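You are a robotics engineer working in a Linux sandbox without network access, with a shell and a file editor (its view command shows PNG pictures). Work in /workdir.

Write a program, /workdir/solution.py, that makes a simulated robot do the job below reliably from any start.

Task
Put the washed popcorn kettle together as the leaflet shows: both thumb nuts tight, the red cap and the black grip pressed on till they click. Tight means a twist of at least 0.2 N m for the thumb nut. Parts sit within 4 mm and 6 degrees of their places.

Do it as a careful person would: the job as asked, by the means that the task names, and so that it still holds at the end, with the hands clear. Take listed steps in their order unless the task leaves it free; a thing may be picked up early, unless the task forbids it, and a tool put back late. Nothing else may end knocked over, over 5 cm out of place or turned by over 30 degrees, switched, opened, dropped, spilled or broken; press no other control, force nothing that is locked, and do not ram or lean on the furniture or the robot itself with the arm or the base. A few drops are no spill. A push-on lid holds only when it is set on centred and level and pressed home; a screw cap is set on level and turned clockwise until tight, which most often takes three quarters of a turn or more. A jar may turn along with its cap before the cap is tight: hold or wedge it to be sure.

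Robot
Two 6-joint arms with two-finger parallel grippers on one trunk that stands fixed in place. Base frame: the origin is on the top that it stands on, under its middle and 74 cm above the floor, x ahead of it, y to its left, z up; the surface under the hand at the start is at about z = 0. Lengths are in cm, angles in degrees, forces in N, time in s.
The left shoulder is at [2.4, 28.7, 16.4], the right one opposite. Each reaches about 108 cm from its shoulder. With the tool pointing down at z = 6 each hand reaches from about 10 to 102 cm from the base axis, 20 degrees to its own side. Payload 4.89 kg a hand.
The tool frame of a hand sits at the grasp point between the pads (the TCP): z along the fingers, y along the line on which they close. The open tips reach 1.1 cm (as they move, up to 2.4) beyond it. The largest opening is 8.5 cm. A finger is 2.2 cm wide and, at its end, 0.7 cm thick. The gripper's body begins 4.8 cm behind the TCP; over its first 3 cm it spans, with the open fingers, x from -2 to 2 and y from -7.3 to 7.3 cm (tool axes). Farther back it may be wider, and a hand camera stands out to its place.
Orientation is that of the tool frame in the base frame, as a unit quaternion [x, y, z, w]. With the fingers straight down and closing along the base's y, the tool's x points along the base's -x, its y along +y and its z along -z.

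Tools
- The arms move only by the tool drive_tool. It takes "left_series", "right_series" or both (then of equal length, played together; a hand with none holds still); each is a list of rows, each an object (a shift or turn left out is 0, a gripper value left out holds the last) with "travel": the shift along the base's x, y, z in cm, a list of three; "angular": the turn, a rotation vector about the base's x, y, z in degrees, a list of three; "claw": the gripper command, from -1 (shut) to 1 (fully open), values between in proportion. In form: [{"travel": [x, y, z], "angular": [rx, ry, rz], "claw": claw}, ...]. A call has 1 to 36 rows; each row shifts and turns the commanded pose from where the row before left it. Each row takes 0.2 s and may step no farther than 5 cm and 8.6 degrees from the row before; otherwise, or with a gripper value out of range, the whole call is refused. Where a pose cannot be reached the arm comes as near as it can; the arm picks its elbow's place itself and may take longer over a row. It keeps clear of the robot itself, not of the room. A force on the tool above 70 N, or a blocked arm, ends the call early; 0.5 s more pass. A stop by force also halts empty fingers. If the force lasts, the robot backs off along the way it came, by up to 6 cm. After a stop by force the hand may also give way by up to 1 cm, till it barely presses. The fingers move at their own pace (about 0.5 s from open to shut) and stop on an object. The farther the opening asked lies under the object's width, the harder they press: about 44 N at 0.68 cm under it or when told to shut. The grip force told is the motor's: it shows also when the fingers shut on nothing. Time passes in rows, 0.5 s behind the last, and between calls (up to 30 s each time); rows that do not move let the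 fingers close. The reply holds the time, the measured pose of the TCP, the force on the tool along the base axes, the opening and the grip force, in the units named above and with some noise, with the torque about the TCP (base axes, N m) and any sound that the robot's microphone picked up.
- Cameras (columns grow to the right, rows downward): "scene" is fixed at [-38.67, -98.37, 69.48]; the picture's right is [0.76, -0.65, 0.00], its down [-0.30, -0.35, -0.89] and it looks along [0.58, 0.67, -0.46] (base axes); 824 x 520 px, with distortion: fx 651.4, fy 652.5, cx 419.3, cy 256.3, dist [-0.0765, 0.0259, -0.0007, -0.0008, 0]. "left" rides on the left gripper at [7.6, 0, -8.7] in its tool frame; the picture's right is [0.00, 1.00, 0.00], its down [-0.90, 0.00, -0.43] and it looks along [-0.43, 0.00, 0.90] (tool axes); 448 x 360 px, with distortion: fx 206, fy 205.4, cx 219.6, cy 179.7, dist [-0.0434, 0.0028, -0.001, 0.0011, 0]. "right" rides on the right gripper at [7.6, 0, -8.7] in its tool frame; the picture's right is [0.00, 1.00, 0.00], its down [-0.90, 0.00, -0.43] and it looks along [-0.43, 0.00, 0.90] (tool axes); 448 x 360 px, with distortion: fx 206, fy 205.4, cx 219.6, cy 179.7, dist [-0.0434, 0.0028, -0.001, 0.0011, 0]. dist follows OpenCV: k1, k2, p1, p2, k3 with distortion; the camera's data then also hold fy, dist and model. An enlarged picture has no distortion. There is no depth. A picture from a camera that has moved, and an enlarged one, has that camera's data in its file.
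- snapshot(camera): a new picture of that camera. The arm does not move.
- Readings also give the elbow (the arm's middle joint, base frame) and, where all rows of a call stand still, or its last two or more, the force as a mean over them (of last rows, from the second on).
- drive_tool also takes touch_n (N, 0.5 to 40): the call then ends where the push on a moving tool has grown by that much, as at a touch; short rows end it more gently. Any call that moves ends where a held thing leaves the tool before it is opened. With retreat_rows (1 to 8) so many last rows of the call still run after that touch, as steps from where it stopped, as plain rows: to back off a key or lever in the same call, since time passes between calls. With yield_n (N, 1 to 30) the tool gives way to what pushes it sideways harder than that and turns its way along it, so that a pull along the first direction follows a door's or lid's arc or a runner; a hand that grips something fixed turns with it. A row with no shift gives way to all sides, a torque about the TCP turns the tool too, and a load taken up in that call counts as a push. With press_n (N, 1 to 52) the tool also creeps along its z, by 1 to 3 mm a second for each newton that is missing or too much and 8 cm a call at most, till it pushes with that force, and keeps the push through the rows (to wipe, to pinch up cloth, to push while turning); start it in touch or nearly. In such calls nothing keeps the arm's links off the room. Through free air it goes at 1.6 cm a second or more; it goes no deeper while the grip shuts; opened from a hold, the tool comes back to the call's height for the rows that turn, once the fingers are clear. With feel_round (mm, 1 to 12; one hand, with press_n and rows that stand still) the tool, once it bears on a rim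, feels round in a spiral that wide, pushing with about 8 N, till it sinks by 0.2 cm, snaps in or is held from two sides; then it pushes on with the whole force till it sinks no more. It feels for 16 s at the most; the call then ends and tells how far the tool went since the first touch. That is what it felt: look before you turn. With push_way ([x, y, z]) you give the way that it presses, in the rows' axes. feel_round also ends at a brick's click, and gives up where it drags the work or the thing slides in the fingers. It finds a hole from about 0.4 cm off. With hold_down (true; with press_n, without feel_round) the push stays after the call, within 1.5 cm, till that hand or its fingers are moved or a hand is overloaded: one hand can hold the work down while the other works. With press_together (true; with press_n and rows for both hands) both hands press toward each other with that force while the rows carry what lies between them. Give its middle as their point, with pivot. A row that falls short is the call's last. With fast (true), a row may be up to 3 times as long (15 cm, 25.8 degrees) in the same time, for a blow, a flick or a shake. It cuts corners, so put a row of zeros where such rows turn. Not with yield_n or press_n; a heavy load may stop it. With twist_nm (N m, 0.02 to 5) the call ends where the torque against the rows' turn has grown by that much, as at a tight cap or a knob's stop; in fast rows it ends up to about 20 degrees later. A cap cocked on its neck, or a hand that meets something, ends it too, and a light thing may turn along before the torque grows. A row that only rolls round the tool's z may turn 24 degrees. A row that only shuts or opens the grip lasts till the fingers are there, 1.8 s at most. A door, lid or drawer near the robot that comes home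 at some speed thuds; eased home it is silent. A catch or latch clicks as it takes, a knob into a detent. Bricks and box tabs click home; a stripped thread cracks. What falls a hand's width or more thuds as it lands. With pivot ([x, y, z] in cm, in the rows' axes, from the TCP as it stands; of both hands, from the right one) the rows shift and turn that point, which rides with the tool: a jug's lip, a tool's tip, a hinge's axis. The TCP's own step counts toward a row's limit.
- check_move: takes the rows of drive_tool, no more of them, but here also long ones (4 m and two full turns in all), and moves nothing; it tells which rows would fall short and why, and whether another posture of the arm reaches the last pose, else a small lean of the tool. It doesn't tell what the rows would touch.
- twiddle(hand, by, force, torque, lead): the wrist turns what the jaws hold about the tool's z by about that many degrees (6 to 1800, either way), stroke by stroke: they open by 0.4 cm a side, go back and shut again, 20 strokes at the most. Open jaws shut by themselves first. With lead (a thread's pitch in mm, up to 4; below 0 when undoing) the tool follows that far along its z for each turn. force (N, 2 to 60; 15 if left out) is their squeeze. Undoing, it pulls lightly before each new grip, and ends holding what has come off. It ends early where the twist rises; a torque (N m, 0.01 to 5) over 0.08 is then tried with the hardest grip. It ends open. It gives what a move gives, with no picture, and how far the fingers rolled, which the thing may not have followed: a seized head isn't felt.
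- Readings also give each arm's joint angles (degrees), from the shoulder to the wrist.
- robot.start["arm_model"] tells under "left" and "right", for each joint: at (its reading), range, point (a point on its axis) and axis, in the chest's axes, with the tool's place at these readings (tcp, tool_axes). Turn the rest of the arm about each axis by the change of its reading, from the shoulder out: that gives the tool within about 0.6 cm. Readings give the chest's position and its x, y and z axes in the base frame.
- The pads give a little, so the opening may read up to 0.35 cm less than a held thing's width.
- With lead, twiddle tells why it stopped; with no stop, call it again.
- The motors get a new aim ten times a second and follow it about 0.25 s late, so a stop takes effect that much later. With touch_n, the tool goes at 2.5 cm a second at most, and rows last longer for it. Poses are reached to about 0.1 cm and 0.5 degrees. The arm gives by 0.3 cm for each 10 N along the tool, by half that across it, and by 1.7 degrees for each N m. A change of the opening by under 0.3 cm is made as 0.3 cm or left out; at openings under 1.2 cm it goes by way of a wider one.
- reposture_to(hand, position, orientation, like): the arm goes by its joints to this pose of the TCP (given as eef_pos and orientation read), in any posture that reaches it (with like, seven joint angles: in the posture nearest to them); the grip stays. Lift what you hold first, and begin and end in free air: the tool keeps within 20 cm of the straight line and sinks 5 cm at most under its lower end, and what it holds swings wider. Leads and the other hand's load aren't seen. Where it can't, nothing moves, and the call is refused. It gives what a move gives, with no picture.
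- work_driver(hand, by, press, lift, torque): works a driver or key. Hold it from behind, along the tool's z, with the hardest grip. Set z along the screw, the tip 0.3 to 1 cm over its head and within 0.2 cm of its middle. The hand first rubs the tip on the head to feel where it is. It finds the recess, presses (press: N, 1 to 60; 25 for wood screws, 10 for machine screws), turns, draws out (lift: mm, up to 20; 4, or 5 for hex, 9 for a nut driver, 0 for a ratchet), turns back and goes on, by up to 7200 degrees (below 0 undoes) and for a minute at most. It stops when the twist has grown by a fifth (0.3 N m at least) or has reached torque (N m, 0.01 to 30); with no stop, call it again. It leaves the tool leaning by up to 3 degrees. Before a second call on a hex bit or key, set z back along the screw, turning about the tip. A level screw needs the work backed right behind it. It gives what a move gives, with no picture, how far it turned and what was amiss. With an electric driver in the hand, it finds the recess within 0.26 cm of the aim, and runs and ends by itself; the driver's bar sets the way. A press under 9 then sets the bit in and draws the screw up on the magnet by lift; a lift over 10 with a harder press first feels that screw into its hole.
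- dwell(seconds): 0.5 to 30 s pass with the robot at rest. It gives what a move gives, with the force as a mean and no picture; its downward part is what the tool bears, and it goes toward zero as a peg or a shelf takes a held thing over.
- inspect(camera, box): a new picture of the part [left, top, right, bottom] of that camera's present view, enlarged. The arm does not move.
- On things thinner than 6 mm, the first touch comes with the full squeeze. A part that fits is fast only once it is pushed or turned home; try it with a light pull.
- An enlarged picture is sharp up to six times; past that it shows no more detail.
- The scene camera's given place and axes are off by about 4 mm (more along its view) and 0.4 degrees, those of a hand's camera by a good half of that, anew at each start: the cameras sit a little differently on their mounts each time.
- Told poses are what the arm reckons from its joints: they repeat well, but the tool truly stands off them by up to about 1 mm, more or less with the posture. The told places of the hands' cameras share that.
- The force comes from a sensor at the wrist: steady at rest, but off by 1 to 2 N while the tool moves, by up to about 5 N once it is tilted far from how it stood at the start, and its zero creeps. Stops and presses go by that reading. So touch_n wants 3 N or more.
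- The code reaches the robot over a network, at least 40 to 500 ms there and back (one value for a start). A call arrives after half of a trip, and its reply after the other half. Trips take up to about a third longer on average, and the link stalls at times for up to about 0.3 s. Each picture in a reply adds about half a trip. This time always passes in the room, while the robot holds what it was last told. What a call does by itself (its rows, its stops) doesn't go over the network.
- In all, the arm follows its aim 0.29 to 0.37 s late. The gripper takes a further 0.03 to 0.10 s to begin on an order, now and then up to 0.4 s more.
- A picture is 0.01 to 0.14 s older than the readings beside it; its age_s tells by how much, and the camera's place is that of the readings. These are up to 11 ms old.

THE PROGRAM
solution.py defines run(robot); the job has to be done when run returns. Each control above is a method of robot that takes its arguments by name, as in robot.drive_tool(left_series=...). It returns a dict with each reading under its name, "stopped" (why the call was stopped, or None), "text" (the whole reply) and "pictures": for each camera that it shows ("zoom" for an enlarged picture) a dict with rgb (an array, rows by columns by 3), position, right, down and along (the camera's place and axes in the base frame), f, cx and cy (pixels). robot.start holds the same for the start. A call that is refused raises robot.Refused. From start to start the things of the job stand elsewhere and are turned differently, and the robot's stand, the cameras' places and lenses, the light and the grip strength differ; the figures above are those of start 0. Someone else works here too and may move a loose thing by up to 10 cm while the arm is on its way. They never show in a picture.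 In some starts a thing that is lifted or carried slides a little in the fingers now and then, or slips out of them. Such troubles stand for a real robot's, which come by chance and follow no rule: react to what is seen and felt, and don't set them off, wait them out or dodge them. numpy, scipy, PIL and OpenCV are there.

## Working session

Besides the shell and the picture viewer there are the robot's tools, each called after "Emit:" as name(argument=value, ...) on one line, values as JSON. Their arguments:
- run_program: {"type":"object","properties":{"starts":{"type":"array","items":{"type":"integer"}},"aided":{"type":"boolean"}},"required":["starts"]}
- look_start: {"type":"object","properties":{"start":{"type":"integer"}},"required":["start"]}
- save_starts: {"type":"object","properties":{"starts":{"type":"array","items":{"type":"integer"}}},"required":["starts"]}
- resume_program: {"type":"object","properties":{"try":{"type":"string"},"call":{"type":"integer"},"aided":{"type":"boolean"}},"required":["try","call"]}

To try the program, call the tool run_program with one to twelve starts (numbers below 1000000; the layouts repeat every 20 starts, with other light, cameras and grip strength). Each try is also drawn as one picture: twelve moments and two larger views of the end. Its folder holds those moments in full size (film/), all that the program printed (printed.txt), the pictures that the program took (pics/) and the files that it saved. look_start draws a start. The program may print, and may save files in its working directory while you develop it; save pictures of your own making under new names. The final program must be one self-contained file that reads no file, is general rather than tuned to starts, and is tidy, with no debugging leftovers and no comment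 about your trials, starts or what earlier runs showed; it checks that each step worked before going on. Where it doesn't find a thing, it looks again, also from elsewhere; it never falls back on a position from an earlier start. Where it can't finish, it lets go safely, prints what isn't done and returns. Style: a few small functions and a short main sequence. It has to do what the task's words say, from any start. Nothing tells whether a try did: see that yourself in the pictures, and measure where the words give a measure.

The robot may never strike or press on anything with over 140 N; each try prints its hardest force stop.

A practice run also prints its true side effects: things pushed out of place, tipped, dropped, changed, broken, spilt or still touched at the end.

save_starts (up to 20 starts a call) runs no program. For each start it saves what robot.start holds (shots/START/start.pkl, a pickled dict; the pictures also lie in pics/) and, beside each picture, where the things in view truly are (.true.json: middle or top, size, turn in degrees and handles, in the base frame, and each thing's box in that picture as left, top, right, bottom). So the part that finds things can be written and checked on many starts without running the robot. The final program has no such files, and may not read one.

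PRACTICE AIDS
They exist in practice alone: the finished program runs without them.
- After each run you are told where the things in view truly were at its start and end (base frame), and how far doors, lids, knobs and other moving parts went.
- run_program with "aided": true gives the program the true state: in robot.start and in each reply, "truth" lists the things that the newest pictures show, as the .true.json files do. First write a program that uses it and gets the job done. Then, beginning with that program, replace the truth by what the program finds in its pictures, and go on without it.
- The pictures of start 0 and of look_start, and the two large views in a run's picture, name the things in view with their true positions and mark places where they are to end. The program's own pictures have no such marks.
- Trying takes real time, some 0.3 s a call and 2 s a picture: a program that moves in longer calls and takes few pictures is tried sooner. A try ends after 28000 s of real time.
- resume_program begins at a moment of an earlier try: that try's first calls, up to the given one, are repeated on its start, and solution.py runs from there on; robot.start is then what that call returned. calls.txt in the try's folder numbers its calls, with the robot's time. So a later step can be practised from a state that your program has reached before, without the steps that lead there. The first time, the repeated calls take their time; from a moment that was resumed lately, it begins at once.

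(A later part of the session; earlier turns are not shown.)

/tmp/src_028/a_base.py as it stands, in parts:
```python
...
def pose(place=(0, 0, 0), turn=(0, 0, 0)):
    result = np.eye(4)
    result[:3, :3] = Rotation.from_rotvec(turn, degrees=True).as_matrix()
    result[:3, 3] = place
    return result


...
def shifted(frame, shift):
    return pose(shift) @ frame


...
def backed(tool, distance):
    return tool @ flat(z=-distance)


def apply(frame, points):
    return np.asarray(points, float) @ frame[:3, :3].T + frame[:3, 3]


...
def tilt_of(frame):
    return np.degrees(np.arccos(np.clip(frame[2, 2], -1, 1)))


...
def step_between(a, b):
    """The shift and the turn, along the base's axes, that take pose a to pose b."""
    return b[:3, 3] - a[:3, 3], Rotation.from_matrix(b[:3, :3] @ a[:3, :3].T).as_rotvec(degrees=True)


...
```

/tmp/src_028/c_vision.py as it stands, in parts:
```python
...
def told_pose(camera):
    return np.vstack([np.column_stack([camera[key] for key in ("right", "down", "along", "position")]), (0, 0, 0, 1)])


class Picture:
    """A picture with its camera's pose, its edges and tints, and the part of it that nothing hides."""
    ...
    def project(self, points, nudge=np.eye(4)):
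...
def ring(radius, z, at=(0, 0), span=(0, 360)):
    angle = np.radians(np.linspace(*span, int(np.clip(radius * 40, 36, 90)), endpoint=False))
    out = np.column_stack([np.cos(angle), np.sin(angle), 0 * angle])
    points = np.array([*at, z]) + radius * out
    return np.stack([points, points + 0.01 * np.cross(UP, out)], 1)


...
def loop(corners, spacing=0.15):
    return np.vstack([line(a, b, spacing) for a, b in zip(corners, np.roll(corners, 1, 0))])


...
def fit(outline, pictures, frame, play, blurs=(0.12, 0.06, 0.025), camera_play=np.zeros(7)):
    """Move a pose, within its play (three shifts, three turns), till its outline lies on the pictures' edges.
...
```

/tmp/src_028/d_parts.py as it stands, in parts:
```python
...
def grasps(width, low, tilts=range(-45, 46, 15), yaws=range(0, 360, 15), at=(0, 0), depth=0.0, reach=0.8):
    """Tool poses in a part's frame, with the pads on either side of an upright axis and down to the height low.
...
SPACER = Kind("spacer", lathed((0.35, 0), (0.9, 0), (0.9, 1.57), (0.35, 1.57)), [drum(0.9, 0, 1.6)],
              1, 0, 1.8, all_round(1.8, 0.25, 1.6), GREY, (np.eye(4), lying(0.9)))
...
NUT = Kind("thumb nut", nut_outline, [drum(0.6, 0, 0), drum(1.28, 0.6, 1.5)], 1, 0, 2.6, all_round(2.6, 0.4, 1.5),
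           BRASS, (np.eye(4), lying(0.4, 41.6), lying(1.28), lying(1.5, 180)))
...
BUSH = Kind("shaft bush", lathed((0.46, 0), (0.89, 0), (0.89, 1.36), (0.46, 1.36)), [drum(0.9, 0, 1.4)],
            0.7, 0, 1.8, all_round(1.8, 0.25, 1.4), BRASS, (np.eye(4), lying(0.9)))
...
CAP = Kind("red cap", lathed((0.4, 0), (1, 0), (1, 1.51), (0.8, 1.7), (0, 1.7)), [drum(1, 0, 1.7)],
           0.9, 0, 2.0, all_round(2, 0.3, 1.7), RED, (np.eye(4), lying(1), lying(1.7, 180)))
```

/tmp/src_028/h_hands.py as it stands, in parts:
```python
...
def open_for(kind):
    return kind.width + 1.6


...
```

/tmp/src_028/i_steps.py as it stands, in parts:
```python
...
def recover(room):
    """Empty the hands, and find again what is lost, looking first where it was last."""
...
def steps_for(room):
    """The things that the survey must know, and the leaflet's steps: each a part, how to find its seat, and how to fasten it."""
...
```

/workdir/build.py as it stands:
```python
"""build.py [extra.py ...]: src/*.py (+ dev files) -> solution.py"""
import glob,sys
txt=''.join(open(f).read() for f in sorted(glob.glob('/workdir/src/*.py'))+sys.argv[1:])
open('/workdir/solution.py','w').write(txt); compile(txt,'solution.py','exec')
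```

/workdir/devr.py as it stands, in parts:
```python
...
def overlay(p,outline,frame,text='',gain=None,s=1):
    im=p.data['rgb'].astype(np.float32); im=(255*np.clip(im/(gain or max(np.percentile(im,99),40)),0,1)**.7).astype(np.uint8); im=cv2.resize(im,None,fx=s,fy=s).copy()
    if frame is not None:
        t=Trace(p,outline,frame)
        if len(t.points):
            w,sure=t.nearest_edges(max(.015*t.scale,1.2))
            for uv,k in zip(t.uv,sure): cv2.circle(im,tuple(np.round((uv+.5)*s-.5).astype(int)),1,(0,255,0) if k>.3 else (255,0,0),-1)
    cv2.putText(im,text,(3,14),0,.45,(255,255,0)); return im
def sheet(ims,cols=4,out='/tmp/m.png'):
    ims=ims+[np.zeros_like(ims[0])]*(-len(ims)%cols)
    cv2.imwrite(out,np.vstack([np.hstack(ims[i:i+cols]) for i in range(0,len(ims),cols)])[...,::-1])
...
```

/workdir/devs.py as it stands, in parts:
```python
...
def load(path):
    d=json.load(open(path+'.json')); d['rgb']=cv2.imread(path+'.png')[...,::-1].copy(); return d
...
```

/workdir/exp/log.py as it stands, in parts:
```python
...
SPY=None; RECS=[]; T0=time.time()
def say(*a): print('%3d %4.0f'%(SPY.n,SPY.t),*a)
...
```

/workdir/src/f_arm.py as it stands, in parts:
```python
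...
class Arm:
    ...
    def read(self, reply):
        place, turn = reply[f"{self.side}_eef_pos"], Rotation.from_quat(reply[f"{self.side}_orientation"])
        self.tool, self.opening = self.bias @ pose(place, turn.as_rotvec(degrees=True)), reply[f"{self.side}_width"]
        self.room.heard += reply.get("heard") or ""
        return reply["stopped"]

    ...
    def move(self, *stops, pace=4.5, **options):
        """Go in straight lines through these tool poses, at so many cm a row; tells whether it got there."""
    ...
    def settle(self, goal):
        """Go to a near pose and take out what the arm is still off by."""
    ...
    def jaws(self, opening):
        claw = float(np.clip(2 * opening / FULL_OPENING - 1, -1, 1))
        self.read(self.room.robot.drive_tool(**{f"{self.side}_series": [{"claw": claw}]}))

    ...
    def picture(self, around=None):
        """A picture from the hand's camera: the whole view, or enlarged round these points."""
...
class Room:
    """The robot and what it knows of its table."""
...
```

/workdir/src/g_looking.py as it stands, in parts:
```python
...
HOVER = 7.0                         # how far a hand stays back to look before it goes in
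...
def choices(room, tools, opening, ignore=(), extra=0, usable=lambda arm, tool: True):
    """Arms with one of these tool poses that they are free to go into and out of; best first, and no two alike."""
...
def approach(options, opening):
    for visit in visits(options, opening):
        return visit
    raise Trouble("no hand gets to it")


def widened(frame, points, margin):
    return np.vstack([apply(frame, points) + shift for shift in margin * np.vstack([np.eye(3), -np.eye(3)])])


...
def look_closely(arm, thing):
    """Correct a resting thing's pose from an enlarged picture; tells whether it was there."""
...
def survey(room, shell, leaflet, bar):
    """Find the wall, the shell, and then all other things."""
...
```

View /tmp/m.png

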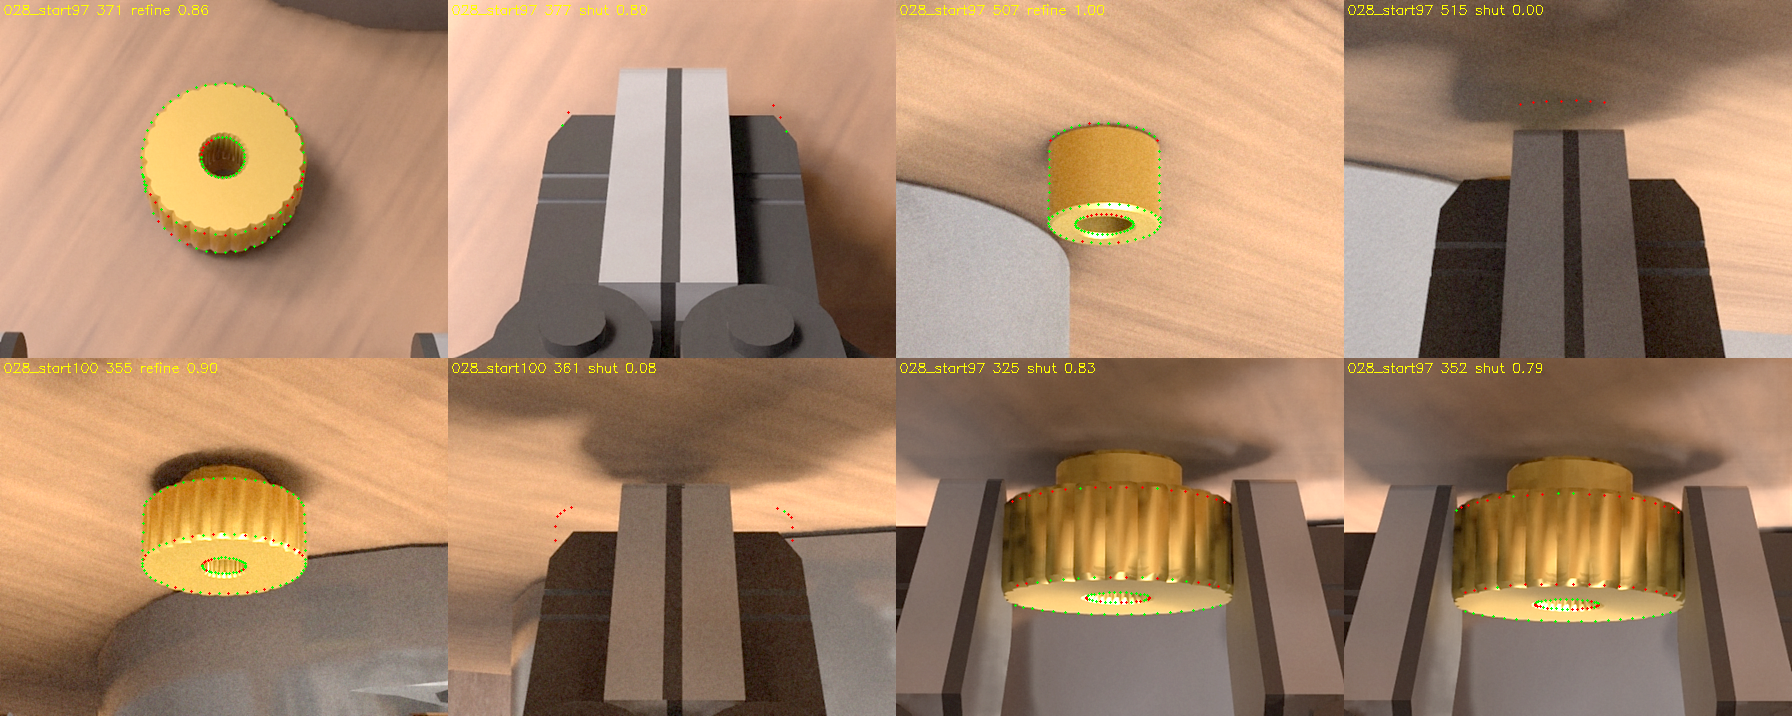

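```bash
cd /workdir && cat > exp/slant.py <<'E'
def _run(robot):
    room=Room(robot); lm,steps=steps_for(room); survey(room,*lm); rng=np.random.default_rng()
    small=sorted([t for t in room.things if t.kind in (NUT,BUSH,SPACER,CAP)],key=lambda t:t.pose[0,3])[:3]
    for thing in small:
        k=thing.kind
        for i in range(8):
            try:
                recover(room)
                G=grasps(k.width,0.12,[45,-45],reach=min(k.width-1.8,.8)) if i%2==0 else grasps(k.width,{NUT:.4,CAP:.3}.get(k,.25),[45,-45])
                if tilt_of(thing.pose)>5: break
                before=thing.pose; T=before@G
                arm,tool=approach(choices(room,T,open_for(k),[thing],rng.uniform(0,.2,len(T))),open_for(k))
                if not look_closely(arm,thing): thing.pose=None; continue
                tool=shifted(tool,(thing.pose-before)[:3,3]); arm.move(backed(tool,HOVER))
                ok=arm.move(tool,touch_n=8); arm.settle(tool); F0=SPY.last[arm.side+'_force']
                p=arm.picture(widened(thing.pose,k.cloud,1.5)); r=fit(k.outline,[p],thing.pose,(.3,.3,0,0,0,3))
                arm.jaws(0); F1=SPY.last[arm.side+'_force']; w=arm.opening
                p=arm.picture(widened(thing.pose,k.cloud,1.5)); r=fit(k.outline,[p],thing.pose,(.3,.3,0,0,0,3))
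                say('TEST',k.name,'slanted' if i%2==0 else 'regular',arm.side,thing.pose[:2,3].round(),'x-up %.1f'%tool[2,0],ok,'off',step_between(tool,arm.tool)[0],'F',F0,F1,'w',w)
                arm.jaws(open_for(k)); arm.move(backed(arm.aim,HOVER),pace=1.5)
                if w<1: thing.pose=None
            except Trouble as e: say('TEST trouble',e)
E
python3 build.py exp/log.py exp/slant.py
```

```text
(no output)
```

Emit:
run_program(starts=[97,100,93,96], aided=true)

```text
start 97: the program ran to its end; ended at 564 s after 432 calls; force stops 0; side effects: none; picture: runs/030_start97/film.png
truly, at the start (base frame, cm): inner pot middle [47.6, 31.3, 4.1], turned -13.0 degrees; stirrer middle [26.1, -20.1, 6.3], turned -33.0 degrees; crossbar middle [45.5, -24.0, 1.7], turned -90.0 degrees; spacer middle [38.8, -25.7, 0.8], turned -179.0 degrees; half lid middle [8.3, 17.5, 1.5], turned 159.0 degrees; spacer middle [37.4, -40.3, 0.8], turned -51.0 degrees; half lid middle [30.4, 28.1, 1.5], turned -69.0 degrees; shaft bush middle [8.1, -0.1, 0.7], turned 141.0 degrees; thumb nut middle [27.4, -38.2, 0.8], turned -137.0 degrees; shaft cap middle [32.9, -39.4, 0.9], turned -31.0 degrees; handle grip middle [37.2, 52.1, 1.3], turned -86.0 degrees; kettle leaflet middle [63.9, -24.0, 13.3], turned -90.0 degrees; wooden rest middle [45.5, -24.0, 0.7], turned -90.0 degrees; pod stand leaflet middle [88.6, 32.0, 13.3], turned 90.0 degrees; kettle shell middle [32.2, 3.0, 6.2], turned -90.0 degrees; decaf pod carton middle [85.5, -19.0, 5.0], turned 95.0 degrees
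truly, at the end (base frame, cm): inner pot middle [47.6, 31.3, 4.1], turned -13.0 degrees; stirrer middle [26.1, -20.1, 6.3], turned -33.0 degrees; crossbar middle [45.5, -24.0, 1.7], turned -90.0 degrees; spacer middle [38.8, -25.7, 0.8], turned -179.0 degrees; half lid middle [8.3, 17.5, 1.5], turned 159.0 degrees; spacer middle [37.4, -40.3, 0.8], turned -51.0 degrees; half lid middle [30.4, 28.1, 1.5], turned -69.0 degrees; shaft bush middle [7.8, -0.1, 0.7], turned 127.0 degrees; drive gear middle [18.7, 41.7, 0.8], turned 81.0 degrees; thumb nut middle [27.4, -38.3, 0.8], turned -136.0 degrees; thumb nut middle [3.9, -31.1, 0.8], turned -83.0 degrees; shaft cap middle [32.9, -39.4, 0.9], turned -31.0 degrees; handle grip middle [37.2, 52.1, 1.3], turned -86.0 degrees; wooden rest middle [45.5, -24.0, 0.7], turned -90.0 degrees; kettle leaflet middle [63.9, -24.0, 13.3], turned -90.0 degrees; kettle shell middle [32.2, 3.0, 6.2], turned -90.0 degrees
1  0.1] yaw -137.0 tilt 0
402  526    see r thumb nut 0.74 at [ 26.62 -38.82   0.4 ] yaw -143.5 tilt 42 n 116 d [-1.44 -0.54] -143.0 true-c [ 0.2  0.1 -0.4] yaw -137.0 tilt 0
402  526    see r thumb nut 0.44 at [ 27.51 -36.94   1.28] yaw 92.2 tilt 90 n 165 d [-0.61  1.34] 92.7 
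402  526    see r thumb nut 0.46 at [ 27.4  -38.24   1.5 ] yaw 179.4 tilt 180 n 160 d [0.01 0.04] -0.0 
406  533    shut 0.82 w 4.17 [-0.   -0.08  0.    0.    0.    0.  ]
408  534    shut 0.81 w 2.52 [-0.01 -0.07  0.    0.    0.   -0.  ]
408  534 TEST thumb nut regular right [ 27. -38.] x-up 0.7 True off [-0.01 -0.01 -0.02] F [-0.4, 0.5, 0.9] [-0.4, 0.7, 1.1] w 2.52
413  539    see r thumb nut 0.97 at [ 27.4  -38.25   0.  ] yaw -0.6 tilt 0 n 117 d [-0.   -0.02] -0.0 true-c [-0.   0.   0.1] yaw -137.0 tilt 0
413  539    see r thumb nut 0.97 at [ 27.4  -38.25   0.  ] yaw -0.6 tilt 0 n 117 d [-0.   -0.01] -0.0 true-c [-0.   0.   0.1] yaw -137.0 tilt 0
413  539    see r thumb nut 0.72 at [ 26.5  -38.59   0.4 ] yaw -158.4 tilt 42 n 116 d [-1.6  -0.35] -157.8 true-c [ 0.3  0.1 -0.4] yaw -137.0 tilt 0
413  539    see r thumb nut 0.27 at [ 27.33 -36.98   1.28] yaw 97.7 tilt 90 n 111 d [-0.83  1.26] 98.2 
413  539    see r thumb nut 0.44 at [ 27.4  -38.25   1.5 ] yaw 179.4 tilt 180 n 160 d [-0.02 -0.02] -0.0 
417  546    shut 0.83 w 4.23 [-0.02 -0.05  0.    0.    0.    0.  ]
419  547    shut 0.78 w 2.52 [-0.03 -0.04  0.    0.    0.   -0.  ]
419  547 TEST thumb nut slanted right [ 27. -38.] x-up 0.7 True off [-0.04 -0.04 -0.01] F [-0.5, 0.6, 0.4] [-0.4, 0.6, 0.6] w 2.52
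424  552    see r thumb nut 0.94 at [ 27.37 -38.25   0.  ] yaw -0.6 tilt 0 n 117 d [-0.03  0.  ] -0.0 true-c [ 0.  -0.1  0.1] yaw -137.0 tilt 0
424  552    see r thumb nut 0.94 at [ 27.37 -38.25   0.  ] yaw -0.6 tilt 0 n 117 d [-0.03  0.  ] -0.0 true-c [ 0.  -0.1  0.1] yaw -137.0 tilt 0
424  552    see r thumb nut 0.68 at [ 26.63 -38.88   0.4 ] yaw -139.9 tilt 42 n 117 d [-1.47 -0.63] -139.3 true-c [ 0.2  0.1 -0.4] yaw -137.0 tilt 0
424  552    see r thumb nut 0.40 at [ 27.43 -36.97   1.28] yaw 93.4 tilt 90 n 166 d [-0.72  1.29] 94.0 
424  552    see r thumb nut 0.44 at [ 27.37 -38.25   1.5 ] yaw 179.4 tilt 180 n 160 d [-0.05 -0.  ] -0.0 
428  559    shut 0.81 w 4.2 [ 0.02 -0.04  0.    0.    0.   -0.  ]
430  561    shut 0.85 w 2.52 [ 0.01 -0.03  0.    0.    0.   -0.  ]
430  561 TEST thumb nut regular right [ 27. -38.] x-up 0.7 True off [-0.03 -0.02  0.01] F [-0.5, 0.2, 1.0] [-0.4, 0.2, 1.0] w 2.52
432  564 END real 570 cpu 48

start 100: the program ran to its end; ended at 468 s after 414 calls; force stops 0; side effects: none; picture: runs/030_start100/film.png
truly, at the start (base frame, cm): inner pot middle [54.0, 12.7, 4.1], turned -177.0 degrees; stirrer middle [29.0, -25.0, 6.3], turned -65.0 degrees; crossbar middle [46.3, -32.7, 1.7], turned -91.0 degrees; spacer middle [34.2, -45.7, 0.8], turned 179.0 degrees; half lid middle [21.1, 32.3, 1.5], turned -81.0 degrees; spacer middle [17.4, -18.5, 0.8], turned 4.0 degrees; half lid middle [36.2, 25.0, 1.5], turned -83.0 degrees; shaft bush middle [36.5, -39.2, 0.7], turned 169.0 degrees; drive gear middle [35.5, 45.9, 0.8], turned 143.0 degrees; thumb nut middle [26.9, -37.7, 0.8], turned -99.0 degrees; shaft cap middle [28.6, -46.0, 0.9], turned 119.0 degrees; handle grip middle [15.3, 5.6, 1.3], turned 49.0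 degrees; kettle leaflet middle [62.4, -26.1, 13.3], turned -92.0 degrees; kettle shell middle [32.2, -2.0, 6.2], turned -90.0 degrees; wooden rest middle [46.3, -32.7, 0.7], turned -91.0 degrees; lungo pod carton middle [85.5, -35.0, 5.0], turned 88.0 degrees
truly, at the end (base frame, cm): inner pot middle [54.0, 12.7, 4.1], turned -177.0 degrees; stirrer middle [29.0, -25.0, 6.3], turned -65.0 degrees; crossbar middle [46.3, -32.7, 1.7], turned -91.0 degrees; spacer middle [34.2, -45.7, 0.8], turned 179.0 degrees; half lid middle [21.1, 32.3, 1.5], turned -81.0 degrees; spacer middle [17.5, -18.6, 0.8], turned 6.0 degrees; half lid middle [36.2, 25.0, 1.5], turned -83.0 degrees; shaft bush middle [36.5, -39.2, 0.7], turned 169.0 degrees; drive gear middle [35.5, 45.9, 0.8], turned 143.0 degrees; thumb nut middle [26.9, -37.8, 0.8], turned -102.0 degrees; thumb nut middle [9.7, -32.1, 0.8], turned -27.0 degrees; shaft cap middle [28.6, -46.0, 0.9], turned 119.0 degrees; handle grip middle [15.3, 5.6, 1.3], turned 49.0 degrees; wooden rest middle [46.3, -32.7, 0.7], turned -91.0 degrees; kettle leaflet middle [62.4, -26.1, 13.3], turned -92.0 degrees; kettle shell middle [32.2, -2.0, 6.2], turned -90.0 degrees
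 -0.1  0.1] yaw -100.0 tilt 0
381  430    see r thumb nut 0.70 at [ 26.19 -38.23   0.4 ] yaw -149.5 tilt 42 n 116 d [-1.62 -0.56] -149.0 true-c [ 0.2  0.1 -0.4] yaw -100.0 tilt 0
381  430    see r thumb nut 0.29 at [ 28.08 -38.51   1.28] yaw -36.5 tilt 90 n 111 d [ 0.2  -0.84] -35.9 
381  430    see r thumb nut 0.43 at [ 27.01 -37.75   1.5 ] yaw 179.4 tilt 180 n 161 d [-0.13 -0.09] -0.0 
385  436    shut 0.79 w 4.22 [-0.   -0.03  0.    0.    0.    0.  ]
387  438    shut 0.76 w 2.53 [-0.03  0.01  0.    0.    0.   -0.  ]
387  438 TEST thumb nut regular right [ 27. -38.] x-up 0.7 True off [0.02 0.04 0.01] F [0.4, 1.0, 0.7] [0.6, 1.3, 0.5] w 2.53
392  442    see r thumb nut 0.93 at [ 27.01 -37.76   0.  ] yaw -0.6 tilt 0 n 117 d [-0.01 -0.01] -0.0 true-c [-0.1 -0.   0.1] yaw -102.0 tilt 0
392  442    see r thumb nut 0.93 at [ 27.01 -37.76   0.  ] yaw -0.6 tilt 0 n 117 d [-0.   -0.01] -0.0 true-c [-0.1 -0.   0.1] yaw -102.0 tilt 0
392  442    see r thumb nut 0.68 at [ 26.06 -37.91   0.4 ] yaw -170.7 tilt 42 n 116 d [-1.65 -0.15] -170.1 true-c [ 0.1  0.  -0.4] yaw -102.0 tilt 0
392  442    see r thumb nut 0.42 at [ 28.3  -37.92   1.28] yaw -4.7 tilt 90 n 166 d [ 0.53 -0.16] -4.1 
392  442    see r thumb nut 0.40 at [ 27.   -37.75   1.5 ] yaw 179.4 tilt 180 n 161 d [-0.03 -0.01] -0.0 
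398  451    shut 0.65 w 4.19 [-0.01 -0.02  0.    0.    0.    0.  ]
400  452    shut 0.67 w 2.59 [-0.02 -0.02  0.    0.    0.   -0.  ]
400  452 TEST thumb nut slanted right [ 27. -38.] x-up 0.7 True off [0.03 0.02 0.02] F [0.4, 0.3, 0.0] [0.5, 0.1, 0.3] w 2.59
405  456    see r thumb nut 0.93 at [ 26.99 -37.75   0.  ] yaw -0.6 tilt 0 n 116 d [-0.02  0.  ] -0.0 true-c [-0.1 -0.   0.1] yaw -102.0 tilt 0
405  456    see r thumb nut 0.93 at [ 26.99 -37.75   0.  ] yaw -0.6 tilt 0 n 116 d [-0.01  0.  ] -0.0 true-c [-0.1 -0.   0.1] yaw -102.0 tilt 0
405  456    see r thumb nut 0.66 at [ 26.08 -37.99   0.4 ] yaw -165.5 tilt 42 n 116 d [-1.62 -0.22] -164.9 true-c [ 0.1  0.  -0.4] yaw -102.0 tilt 0
405  456    see r thumb nut 0.30 at [ 27.81 -38.78   1.28] yaw -52.5 tilt 90 n 111 d [ 0.05 -1.01] -51.9 
405  456    see r thumb nut 0.41 at [ 26.99 -37.75   1.5 ] yaw 179.4 tilt 180 n 161 d [-0.04  0.01] -0.0 
410  463    shut 0.68 w 4.16 [ 0.02 -0.04  0.    0.    0.    0.  ]
412  465    shut 0.64 w 2.59 [ 0.03  0.    0.    0.    0.   -0.  ]
412  465 TEST thumb nut regular right [ 27. -38.] x-up 0.7 True off [-0.03  0.   -0.01] F [0.1, 0.9, 0.6] [-0.1, 0.4, 1.0] w 2.59
414  468 END real 503 cpu 40

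start 93: the program ran to its end; ended at 629 s after 434 calls; force stops 0; side effects: none; picture: runs/030_start93/film.png
truly, at the start (base frame, cm): inner pot middle [62.8, 13.2, 4.1], turned 111.0 degrees; stirrer middle [29.2, -31.1, 6.3], turned -75.0 degrees; crossbar middle [45.5, -34.0, 1.7], turned -90.0 degrees; spacer middle [37.9, -57.7, 0.8], turned -49.0 degrees; half lid middle [10.0, 17.2, 1.5], turned 79.0 degrees; spacer middle [27.5, -43.7, 0.8], turned -39.0 degrees; half lid middle [34.8, 16.9, 1.5], turned -57.0 degrees; shaft bush middle [14.0, -48.5, 0.7], turned 65.0 degrees; drive gear middle [41.7, 32.0, 0.8], turned 136.0 degrees; thumb nut middle [45.2, -54.5, 0.8], turned 155.0 degrees; shaft cap middle [21.4, -49.5, 0.9], turned -13.0 degrees; handle grip middle [20.3, 23.3, 1.3], turned -6.0 degrees; kettle shell middle [32.2, -7.0, 6.2], turned -90.0 degrees; pod stand leaflet middle [88.6, 22.0, 13.3], turned 90.0 degrees
truly, at the end (base frame, cm): inner pot middle [62.8, 13.2, 4.1], turned 111.0 degrees; stirrer middle [29.2, -31.1, 6.3], turned -75.0 degrees; crossbar middle [45.5, -34.0, 1.7], turned -90.0 degrees; spacer middle [37.9, -57.7, 0.8], turned -49.0 degrees; half lid middle [10.0, 17.2, 1.5], turned 79.0 degrees; spacer middle [27.5, -43.7, 0.8], turned -39.0 degrees; half lid middle [34.8, 16.9, 1.5], turned -57.0 degrees; shaft bush middle [13.8, -48.4, 0.7], turned 82.0 degrees; drive gear middle [41.7, 32.0, 0.8], turned 136.0 degrees; thumb nut middle [12.2, -16.1, 0.8], turned -17.0 degrees; thumb nut middle [45.2, -54.5, 0.8], turned 155.0 degrees; shaft cap middle [29.6, -50.0, 0.9], turned -11.0 degrees; handle grip middle [20.3, 23.3, 1.3], turned -6.0 degrees; wooden rest middle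 [45.5, -34.0, 0.7], turned -90.0 degrees; kettle leaflet middle [62.1, -29.3, 13.3], turned -95.0 degrees; kettle shell middle [32.2, -7.0, 6.2], turned -90.0 degrees
ap 0.34 at [ 22.37 -49.76   1.  ] yaw -0.6 tilt 90 n 125 d [ 0.13 -0.13] -0.1 
388  561    see r red cap 0.67 at [ 21.47 -49.63   1.7 ] yaw 179.5 tilt 180 n 110 d [ 0.07 -0.01] 0.0 true-c [-0.1 -0.1  0. ] yaw -12.0 tilt 0
394  571    shut 0.00 w 3.64 [-0.02  0.01  0.    0.    0.    0.  ]
396  572    shut 0.00 w 0.0 [-0. -0.  0.  0.  0. -0.]
396  572 TEST red cap regular right [ 21. -50.] x-up 0.7 True off [ 0.    0.02 -0.02] F [2.0, 1.2, 0.7] [2.0, 1.3, 0.8] w 0.0
398  576   >> find
407  586    see r red cap 0.79 at [ 29.55 -50.05   0.  ] yaw -0.5 tilt 0 n 113 d [0.31 0.19] 0.0 true-c [-0.1  0.1  0.1] yaw -11.0 tilt 0
407  586    see r red cap 0.56 at [ 28.92 -50.23   1.  ] yaw -165.0 tilt 90 n 98 d [-1.18  0.02] -164.5 true-c [-0.2  0.  -0.1] yaw -11.0 tilt 0
407  586    see r red cap 0.68 at [ 29.65 -50.02   1.7 ] yaw 179.5 tilt 180 n 113 d [0.39 0.22] 0.0 true-c [-0.1  0.   0. ] yaw -11.0 tilt 0
411  594    see r red cap 0.94 at [ 29.5 -50.    0. ] yaw -0.5 tilt 0 n 110 d [-0.05  0.05] -0.0 true-c [-0.   0.   0.1] yaw -11.0 tilt 0
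411  594    see r red cap 0.94 at [ 29.5 -50.    0. ] yaw -0.5 tilt 0 n 110 d [-0.05  0.05] -0.0 true-c [-0.   0.   0.1] yaw -11.0 tilt 0
411  594    see r red cap 0.33 at [ 28.85 -50.12   1.  ] yaw -171.6 tilt 90 n 96 d [-1.56 -0.06] -171.1 
411  594    see r red cap 0.67 at [ 29.56 -49.99   1.7 ] yaw 179.5 tilt 180 n 110 d [0.   0.06] 0.0 true-c [-0.1 -0.   0. ] yaw -11.0 tilt 0
416  602    shut 0.99 w 3.56 [ 0.01  0.01  0.    0.    0.   -0.  ]
418  603    shut 0.95 w 2.0 [-0.02  0.04  0.    0.    0.   -0.  ]
418  603 TEST red cap slanted right [ 29. -50.] x-up 0.7 True off [-0.04  0.04  0.02] F [1.1, 0.9, 1.1] [0.9, 1.0, 1.2] w 2.0
423  612    see r red cap 0.94 at [ 29.47 -49.95   0.  ] yaw -0.5 tilt 0 n 96 d [-0.03  0.05] -0.0 true-c [0.  0.1 0.1] yaw -11.0 tilt 0
423  612    see r red cap 0.94 at [ 29.47 -49.95   0.  ] yaw -0.5 tilt 0 n 96 d [-0.03  0.05] -0.0 true-c [0.  0.1 0.1] yaw -11.0 tilt 0
423  612    see r red cap 0.38 at [ 29.07 -49.12   1.  ] yaw 159.3 tilt 90 n 93 d [-1.28  0.89] 159.8 
423  612    see r red cap 0.51 at [ 29.63 -49.68   1.7 ] yaw 179.5 tilt 180 n 123 d [0.12 0.32] 0.0 true-c [-0.1 -0.2  0.1] yaw -11.0 tilt 0
430  624    shut 0.94 w 3.64 [-0.01 -0.    0.    0.    0.    0.  ]
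432  625    shut 0.82 w 2.0 [ 0.05 -0.07  0.    0.    0.    0.  ]
432  625 TEST red cap regular right [ 29. -50.] x-up -0.7 True off [ 0.05 -0.08 -0.01] F [2.7, 1.3, 0.5] [2.6, 1.2, 0.9] w 2.0
434  629 END real 615 cpu 36

start 96: the program ran to its end; ended at 533 s after 439 calls; force stops 0; side effects: none; picture: runs/030_start96/film.png
truly, at the start (base frame, cm): inner pot middle [50.9, 29.6, 4.1], turned -98.0 degrees; stirrer middle [31.1, -22.8, 6.3], turned 64.0 degrees; crossbar middle [45.5, -24.0, 1.7], turned -90.0 degrees; spacer middle [6.9, -22.7, 0.8], turned -30.0 degrees; half lid middle [9.4, 15.3, 1.5], turned 35.0 degrees; spacer middle [42.6, -39.6, 0.8], turned 40.0 degrees; half lid middle [32.3, 26.3, 1.5], turned -84.0 degrees; shaft bush middle [36.4, -41.4, 0.7], turned 170.0 degrees; drive gear middle [22.7, 44.7, 0.8], turned -16.0 degrees; thumb nut middle [50.6, -42.3, 0.8], turned 136.0 degrees; thumb nut middle [49.7, -49.5, 0.8], turned 130.0 degrees; shaft cap middle [10.4, -14.5, 0.9], turned 4.0 degrees; handle grip middle [32.3, 40.7, 1.3], turned 165.0 degrees; pod stand leaflet middle [88.6, 32.0, 13.3], turned 90.0 degrees; kettle leaflet middle [64.2, -25.0, 13.3], turned -88.0 degrees; wooden rest middle [45.5, -24.0, 0.7], turned -90.0 degrees
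truly, at the end (base frame, cm): inner pot middle [50.9, 29.6, 4.1], turned -98.0 degrees; stirrer middle [31.1, -22.8, 6.3], turned 64.0 degrees; crossbar middle [45.5, -24.0, 1.7], turned -90.0 degrees; spacer middle [6.9, -22.9, 0.8], turned -22.0 degrees; half lid middle [9.4, 15.3, 1.5], turned 35.0 degrees; spacer middle [42.6, -39.6, 0.8], turned 40.0 degrees; half lid middle [32.3, 26.3, 1.5], turned -84.0 degrees; shaft bush middle [36.4, -41.8, 0.7], turned 157.0 degrees; drive gear middle [22.7, 44.7, 0.8], turned -16.0 degrees; thumb nut middle [50.6, -42.3, 0.8], turned 136.0 degrees; thumb nut middle [49.7, -49.5, 0.8], turned 130.0 degrees; shaft cap middle [10.3, -14.6, 0.9], turned 4.0 degrees; handle grip middle [32.3, 40.7, 1.3], turned 165.0 degrees; wooden rest middle [45.5, -24.0, 0.7], turned -90.0 degrees; kettle leaflet middle [64.2, -25.0, 13.3], turned -88.0 degrees; kettle shell middle [32.2, 3.0, 6.2], turned -90.0 degrees
1.55   0.  ] yaw -0.5 tilt 0 n 106 d [ 0.   -0.08] -0.0 true-c [-0.   0.1  0. ] yaw 158.0 tilt 0
386  468    see r shaft bush 0.52 at [ 37.13 -41.29   0.9 ] yaw -23.3 tilt 90 n 50 d [0.13 0.19] -22.8 true-c [-0.2 -0.5 -0.2] yaw 158.0 tilt 0
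393  478    shut 0.96 w 3.36 [-0.06 -0.14  0.    0.    0.   -0.  ]
395  479    shut 0.94 w 1.81 [-0.09 -0.11  0.    0.    0.    0.  ]
395  479 TEST shaft bush slanted right [ 36. -42.] x-up -0.7 True off [-0.03 -0.03 -0.07] F [-0.6, -0.8, -1.9] [-1.1, -0.3, -1.9] w 1.81
400  488    see r shaft bush 0.99 at [ 36.3  -41.55   0.  ] yaw -0.5 tilt 0 n 103 d [-0.    0.01] -0.0 true-c [0. 0. 0.] yaw 158.0 tilt 0
400  488    see r shaft bush 0.99 at [ 36.3  -41.55   0.  ] yaw -0.5 tilt 0 n 103 d [-0.    0.01] -0.0 true-c [0. 0. 0.] yaw 158.0 tilt 0
400  488    see r shaft bush 0.37 at [ 35.96 -41.18   0.9 ] yaw 158.6 tilt 90 n 52 d [-1.05  0.38] 159.1 
407  497    shut 0.99 w 3.44 [ 0. -0.  0.  0.  0. -0.]
409  499    shut 0.97 w 1.67 [ 0.05 -0.1   0.    0.    0.    0.  ]
409  499 TEST shaft bush regular right [ 36. -42.] x-up 0.7 True off [-0.   -0.11  0.01] F [-0.4, -0.5, -3.2] [-0.6, -0.3, -3.3] w 1.67
414  503    see r shaft bush 0.99 at [ 36.34 -41.65   0.  ] yaw -0.5 tilt 0 n 104 d [ 0.04 -0.1 ] -0.0 true-c [-0.   0.1  0. ] yaw 158.0 tilt 0
414  503    see r shaft bush 0.99 at [ 36.34 -41.65   0.  ] yaw -0.5 tilt 0 n 104 d [ 0.04 -0.1 ] -0.0 true-c [-0.   0.1  0. ] yaw 158.0 tilt 0
414  503    see r shaft bush 0.38 at [ 36.06 -41.25   0.9 ] yaw 151.9 tilt 90 n 52 d [-0.94  0.31] 152.5 
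421  513    shut 0.99 w 3.36 [ 0.02  0.04  0.    0.    0.   -0.  ]
423  514    shut 1.00 w 1.63 [-0.   -0.06  0.    0.    0.    0.  ]
423  514 TEST shaft bush slanted right [ 36. -42.] x-up 0.7 True off [-0.02 -0.09  0.02] F [-0.2, -0.1, -2.7] [-0.4, -0.5, -3.3] w 1.63
428  519    see r shaft bush 0.99 at [ 36.34 -41.72   0.  ] yaw -0.5 tilt 0 n 103 d [ 0.   -0.07] -0.0 true-c [-0.  0.  0.] yaw 157.0 tilt 0
428  519    see r shaft bush 0.99 at [ 36.34 -41.72   0.  ] yaw -0.5 tilt 0 n 103 d [ 0.   -0.07] -0.0 true-c [-0.  0.  0.] yaw 157.0 tilt 0
428  519    see r shaft bush 0.40 at [ 36.43 -40.77   0.9 ] yaw 97.5 tilt 90 n 52 d [-0.61  0.89] 98.1 
435  528    shut 0.96 w 3.44 [ 0.01  0.01  0.    0.    0.   -0.  ]
437  530    shut 0.97 w 1.77 [ 0.01 -0.13  0.    0.    0.    0.  ]
437  530 TEST shaft bush regular right [ 36. -42.] x-up 0.7 True off [-0.05 -0.12 -0.05] F [-0.1, -0.4, -3.4] [0.0, -0.1, -3.2] w 1.77
439  533 END real 539 cpu 33
```

```bash
cd /workdir && grep -h "TEST" runs/030_start*/printed.txt | awk '{print $4,$5,$6,$NF}' | sed 's/thumb //; s/shaft //; s/red //' | awk '{k=$1" "$2; n[k]++; if($NF<1) b[k]++} END{for(k in n) print k,n[k],b[k]+0}' | sort; grep -h "TEST" runs/030_start*/printed.txt | grep -E "w 0|False|trouble" | cut -c1-200; grep -c check_move runs/030_start*/printed.txt; grep -B8 "w 0.0$" runs/030_start97/printed.txt | cut -c1-140 | head -30
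```

```text
bush regular 12 0
bush slanted 12 0
cap regular 8 1
cap slanted 8 0
nut regular 20 0
nut slanted 20 0
spacer regular 8 0
spacer slanted 8 0
396  572 TEST red cap regular right [ 21. -50.] x-up 0.7 True off [ 0.    0.02 -0.02] F [2.0, 1.2, 0.7] [2.0, 1.3, 0.8] w 0.0
runs/030_start100/printed.txt:0
runs/030_start93/printed.txt:0
runs/030_start96/printed.txt:0
runs/030_start97/printed.txt:0
```

```bash
cd /workdir && cat > /tmp/e4.py <<'E'
exec(open('/workdir/devr.py').read())
run='/workdir/runs/028_start97'; P={}
for n in ('026_right','437_right','000_scene'):
    f=run+'/pics/'+n if 'scene' not in n else '/workdir/start0/pics/'+n
    d=load(f); P[n]=Picture(d,told_pose(d),np.zeros(2))
ims=[]
def edges(lo,hi): return np.vstack([loop([(x,y,z) for x,y in ((lo[0],lo[1]),(hi[0],lo[1]),(hi[0],hi[1]),(lo[0],hi[1]))],.4)[:,0] for z in (lo[2],hi[2])])
M=np.vstack([ring(5,z)[::2,0] for z in (0,4.5)]+[edges((-13,-2.6,9),(6.5,2.6,11.5))]+[apply(pose((-1,0,12),(0,-12,0)),[(0,0,z) for z in range(0,70)])])
for n,p in P.items():
    uv=p.project(np.array([[0,0,8.]]))[0]; s=6 if 'scene' not in n else 4; w=int(300/s)
    im=overlay(p,None,None,s=s)
    for q in p.project(M): cv2.circle(im,tuple(((q+.5)*s).astype(int)),1,(0,255,0),-1)
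    im=cv2.copyMakeBorder(im,300,300,300,300,0); x,y=(uv*s).astype(int); ims.append(im[y:y+600,x:x+600])
sheet(ims,3)
E
python3 /tmp/e4.py
```

```text
Traceback (most recent call last):
  File "/tmp/e4.py", line 12, in <module>
    for q in p.project(M): cv2.circle(im,tuple(((q+.5)*s).astype(int)),1,(0,255,0),-1)
                           ~~~~~~~~~~^^^^^^^^^^^^^^^^^^^^^^^^^^^^^^^^^^^^^^^^^^^^^^^^^
cv2.error: OpenCV(4.12.0) :-1: error: (-5:Bad argument) in function 'circle'
> Overload resolution failed:
>  - Can't parse 'center'. Sequence item with index 1 has a wrong type
>  - Can't parse 'center'. Sequence item with index 1 has a wrong type
```

View /tmp/m.png

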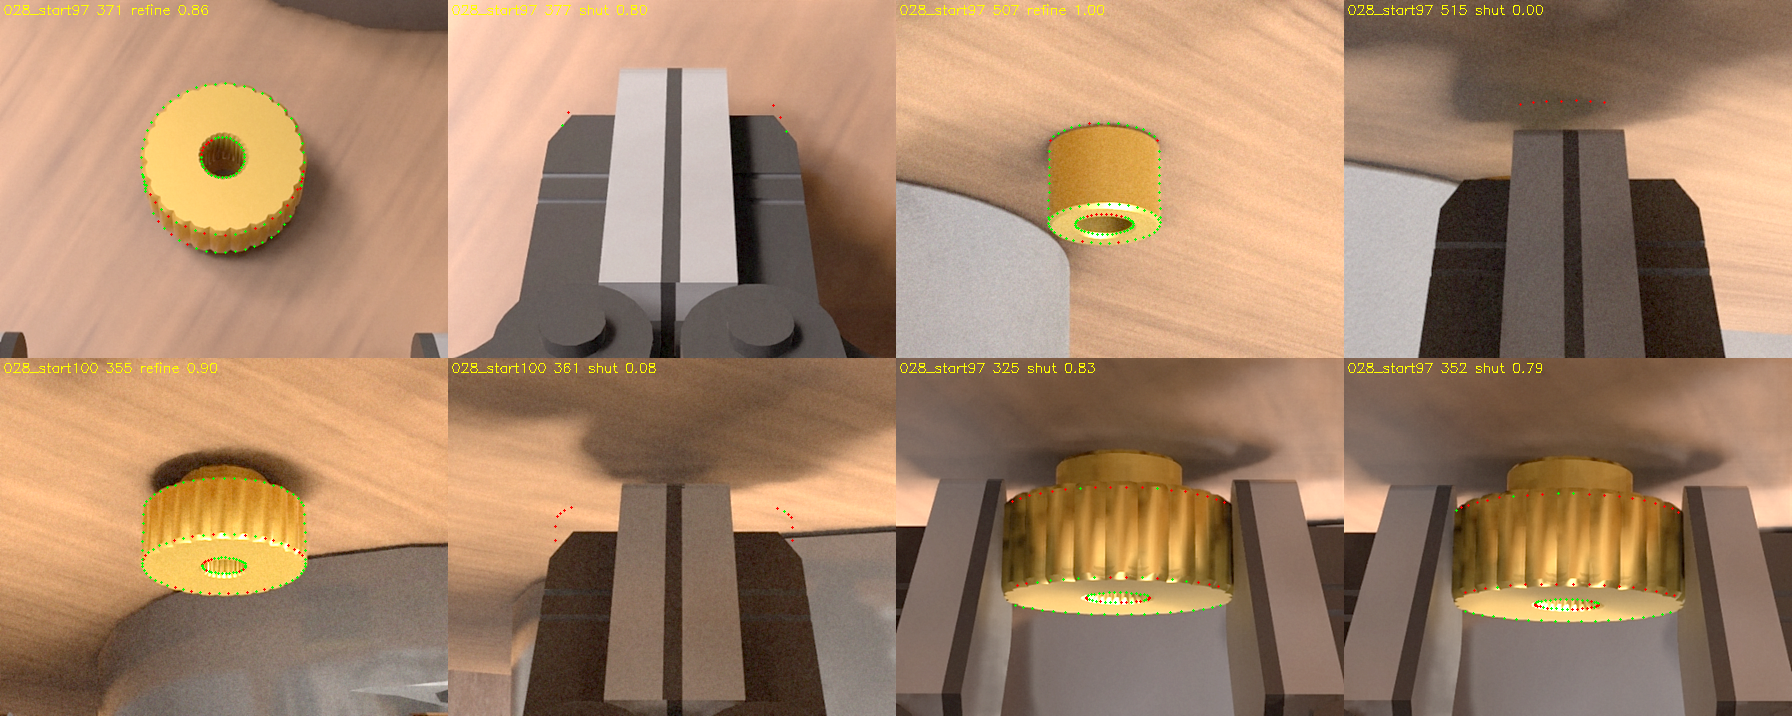

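```bash
cd /workdir && sed -i 's/tuple(((q+.5)\*s).astype(int))/tuple(map(int,((q+.5)*s).clip(-9999,9999)))/' /tmp/e4.py && python3 /tmp/e4.py
```

```text
(no output)
```

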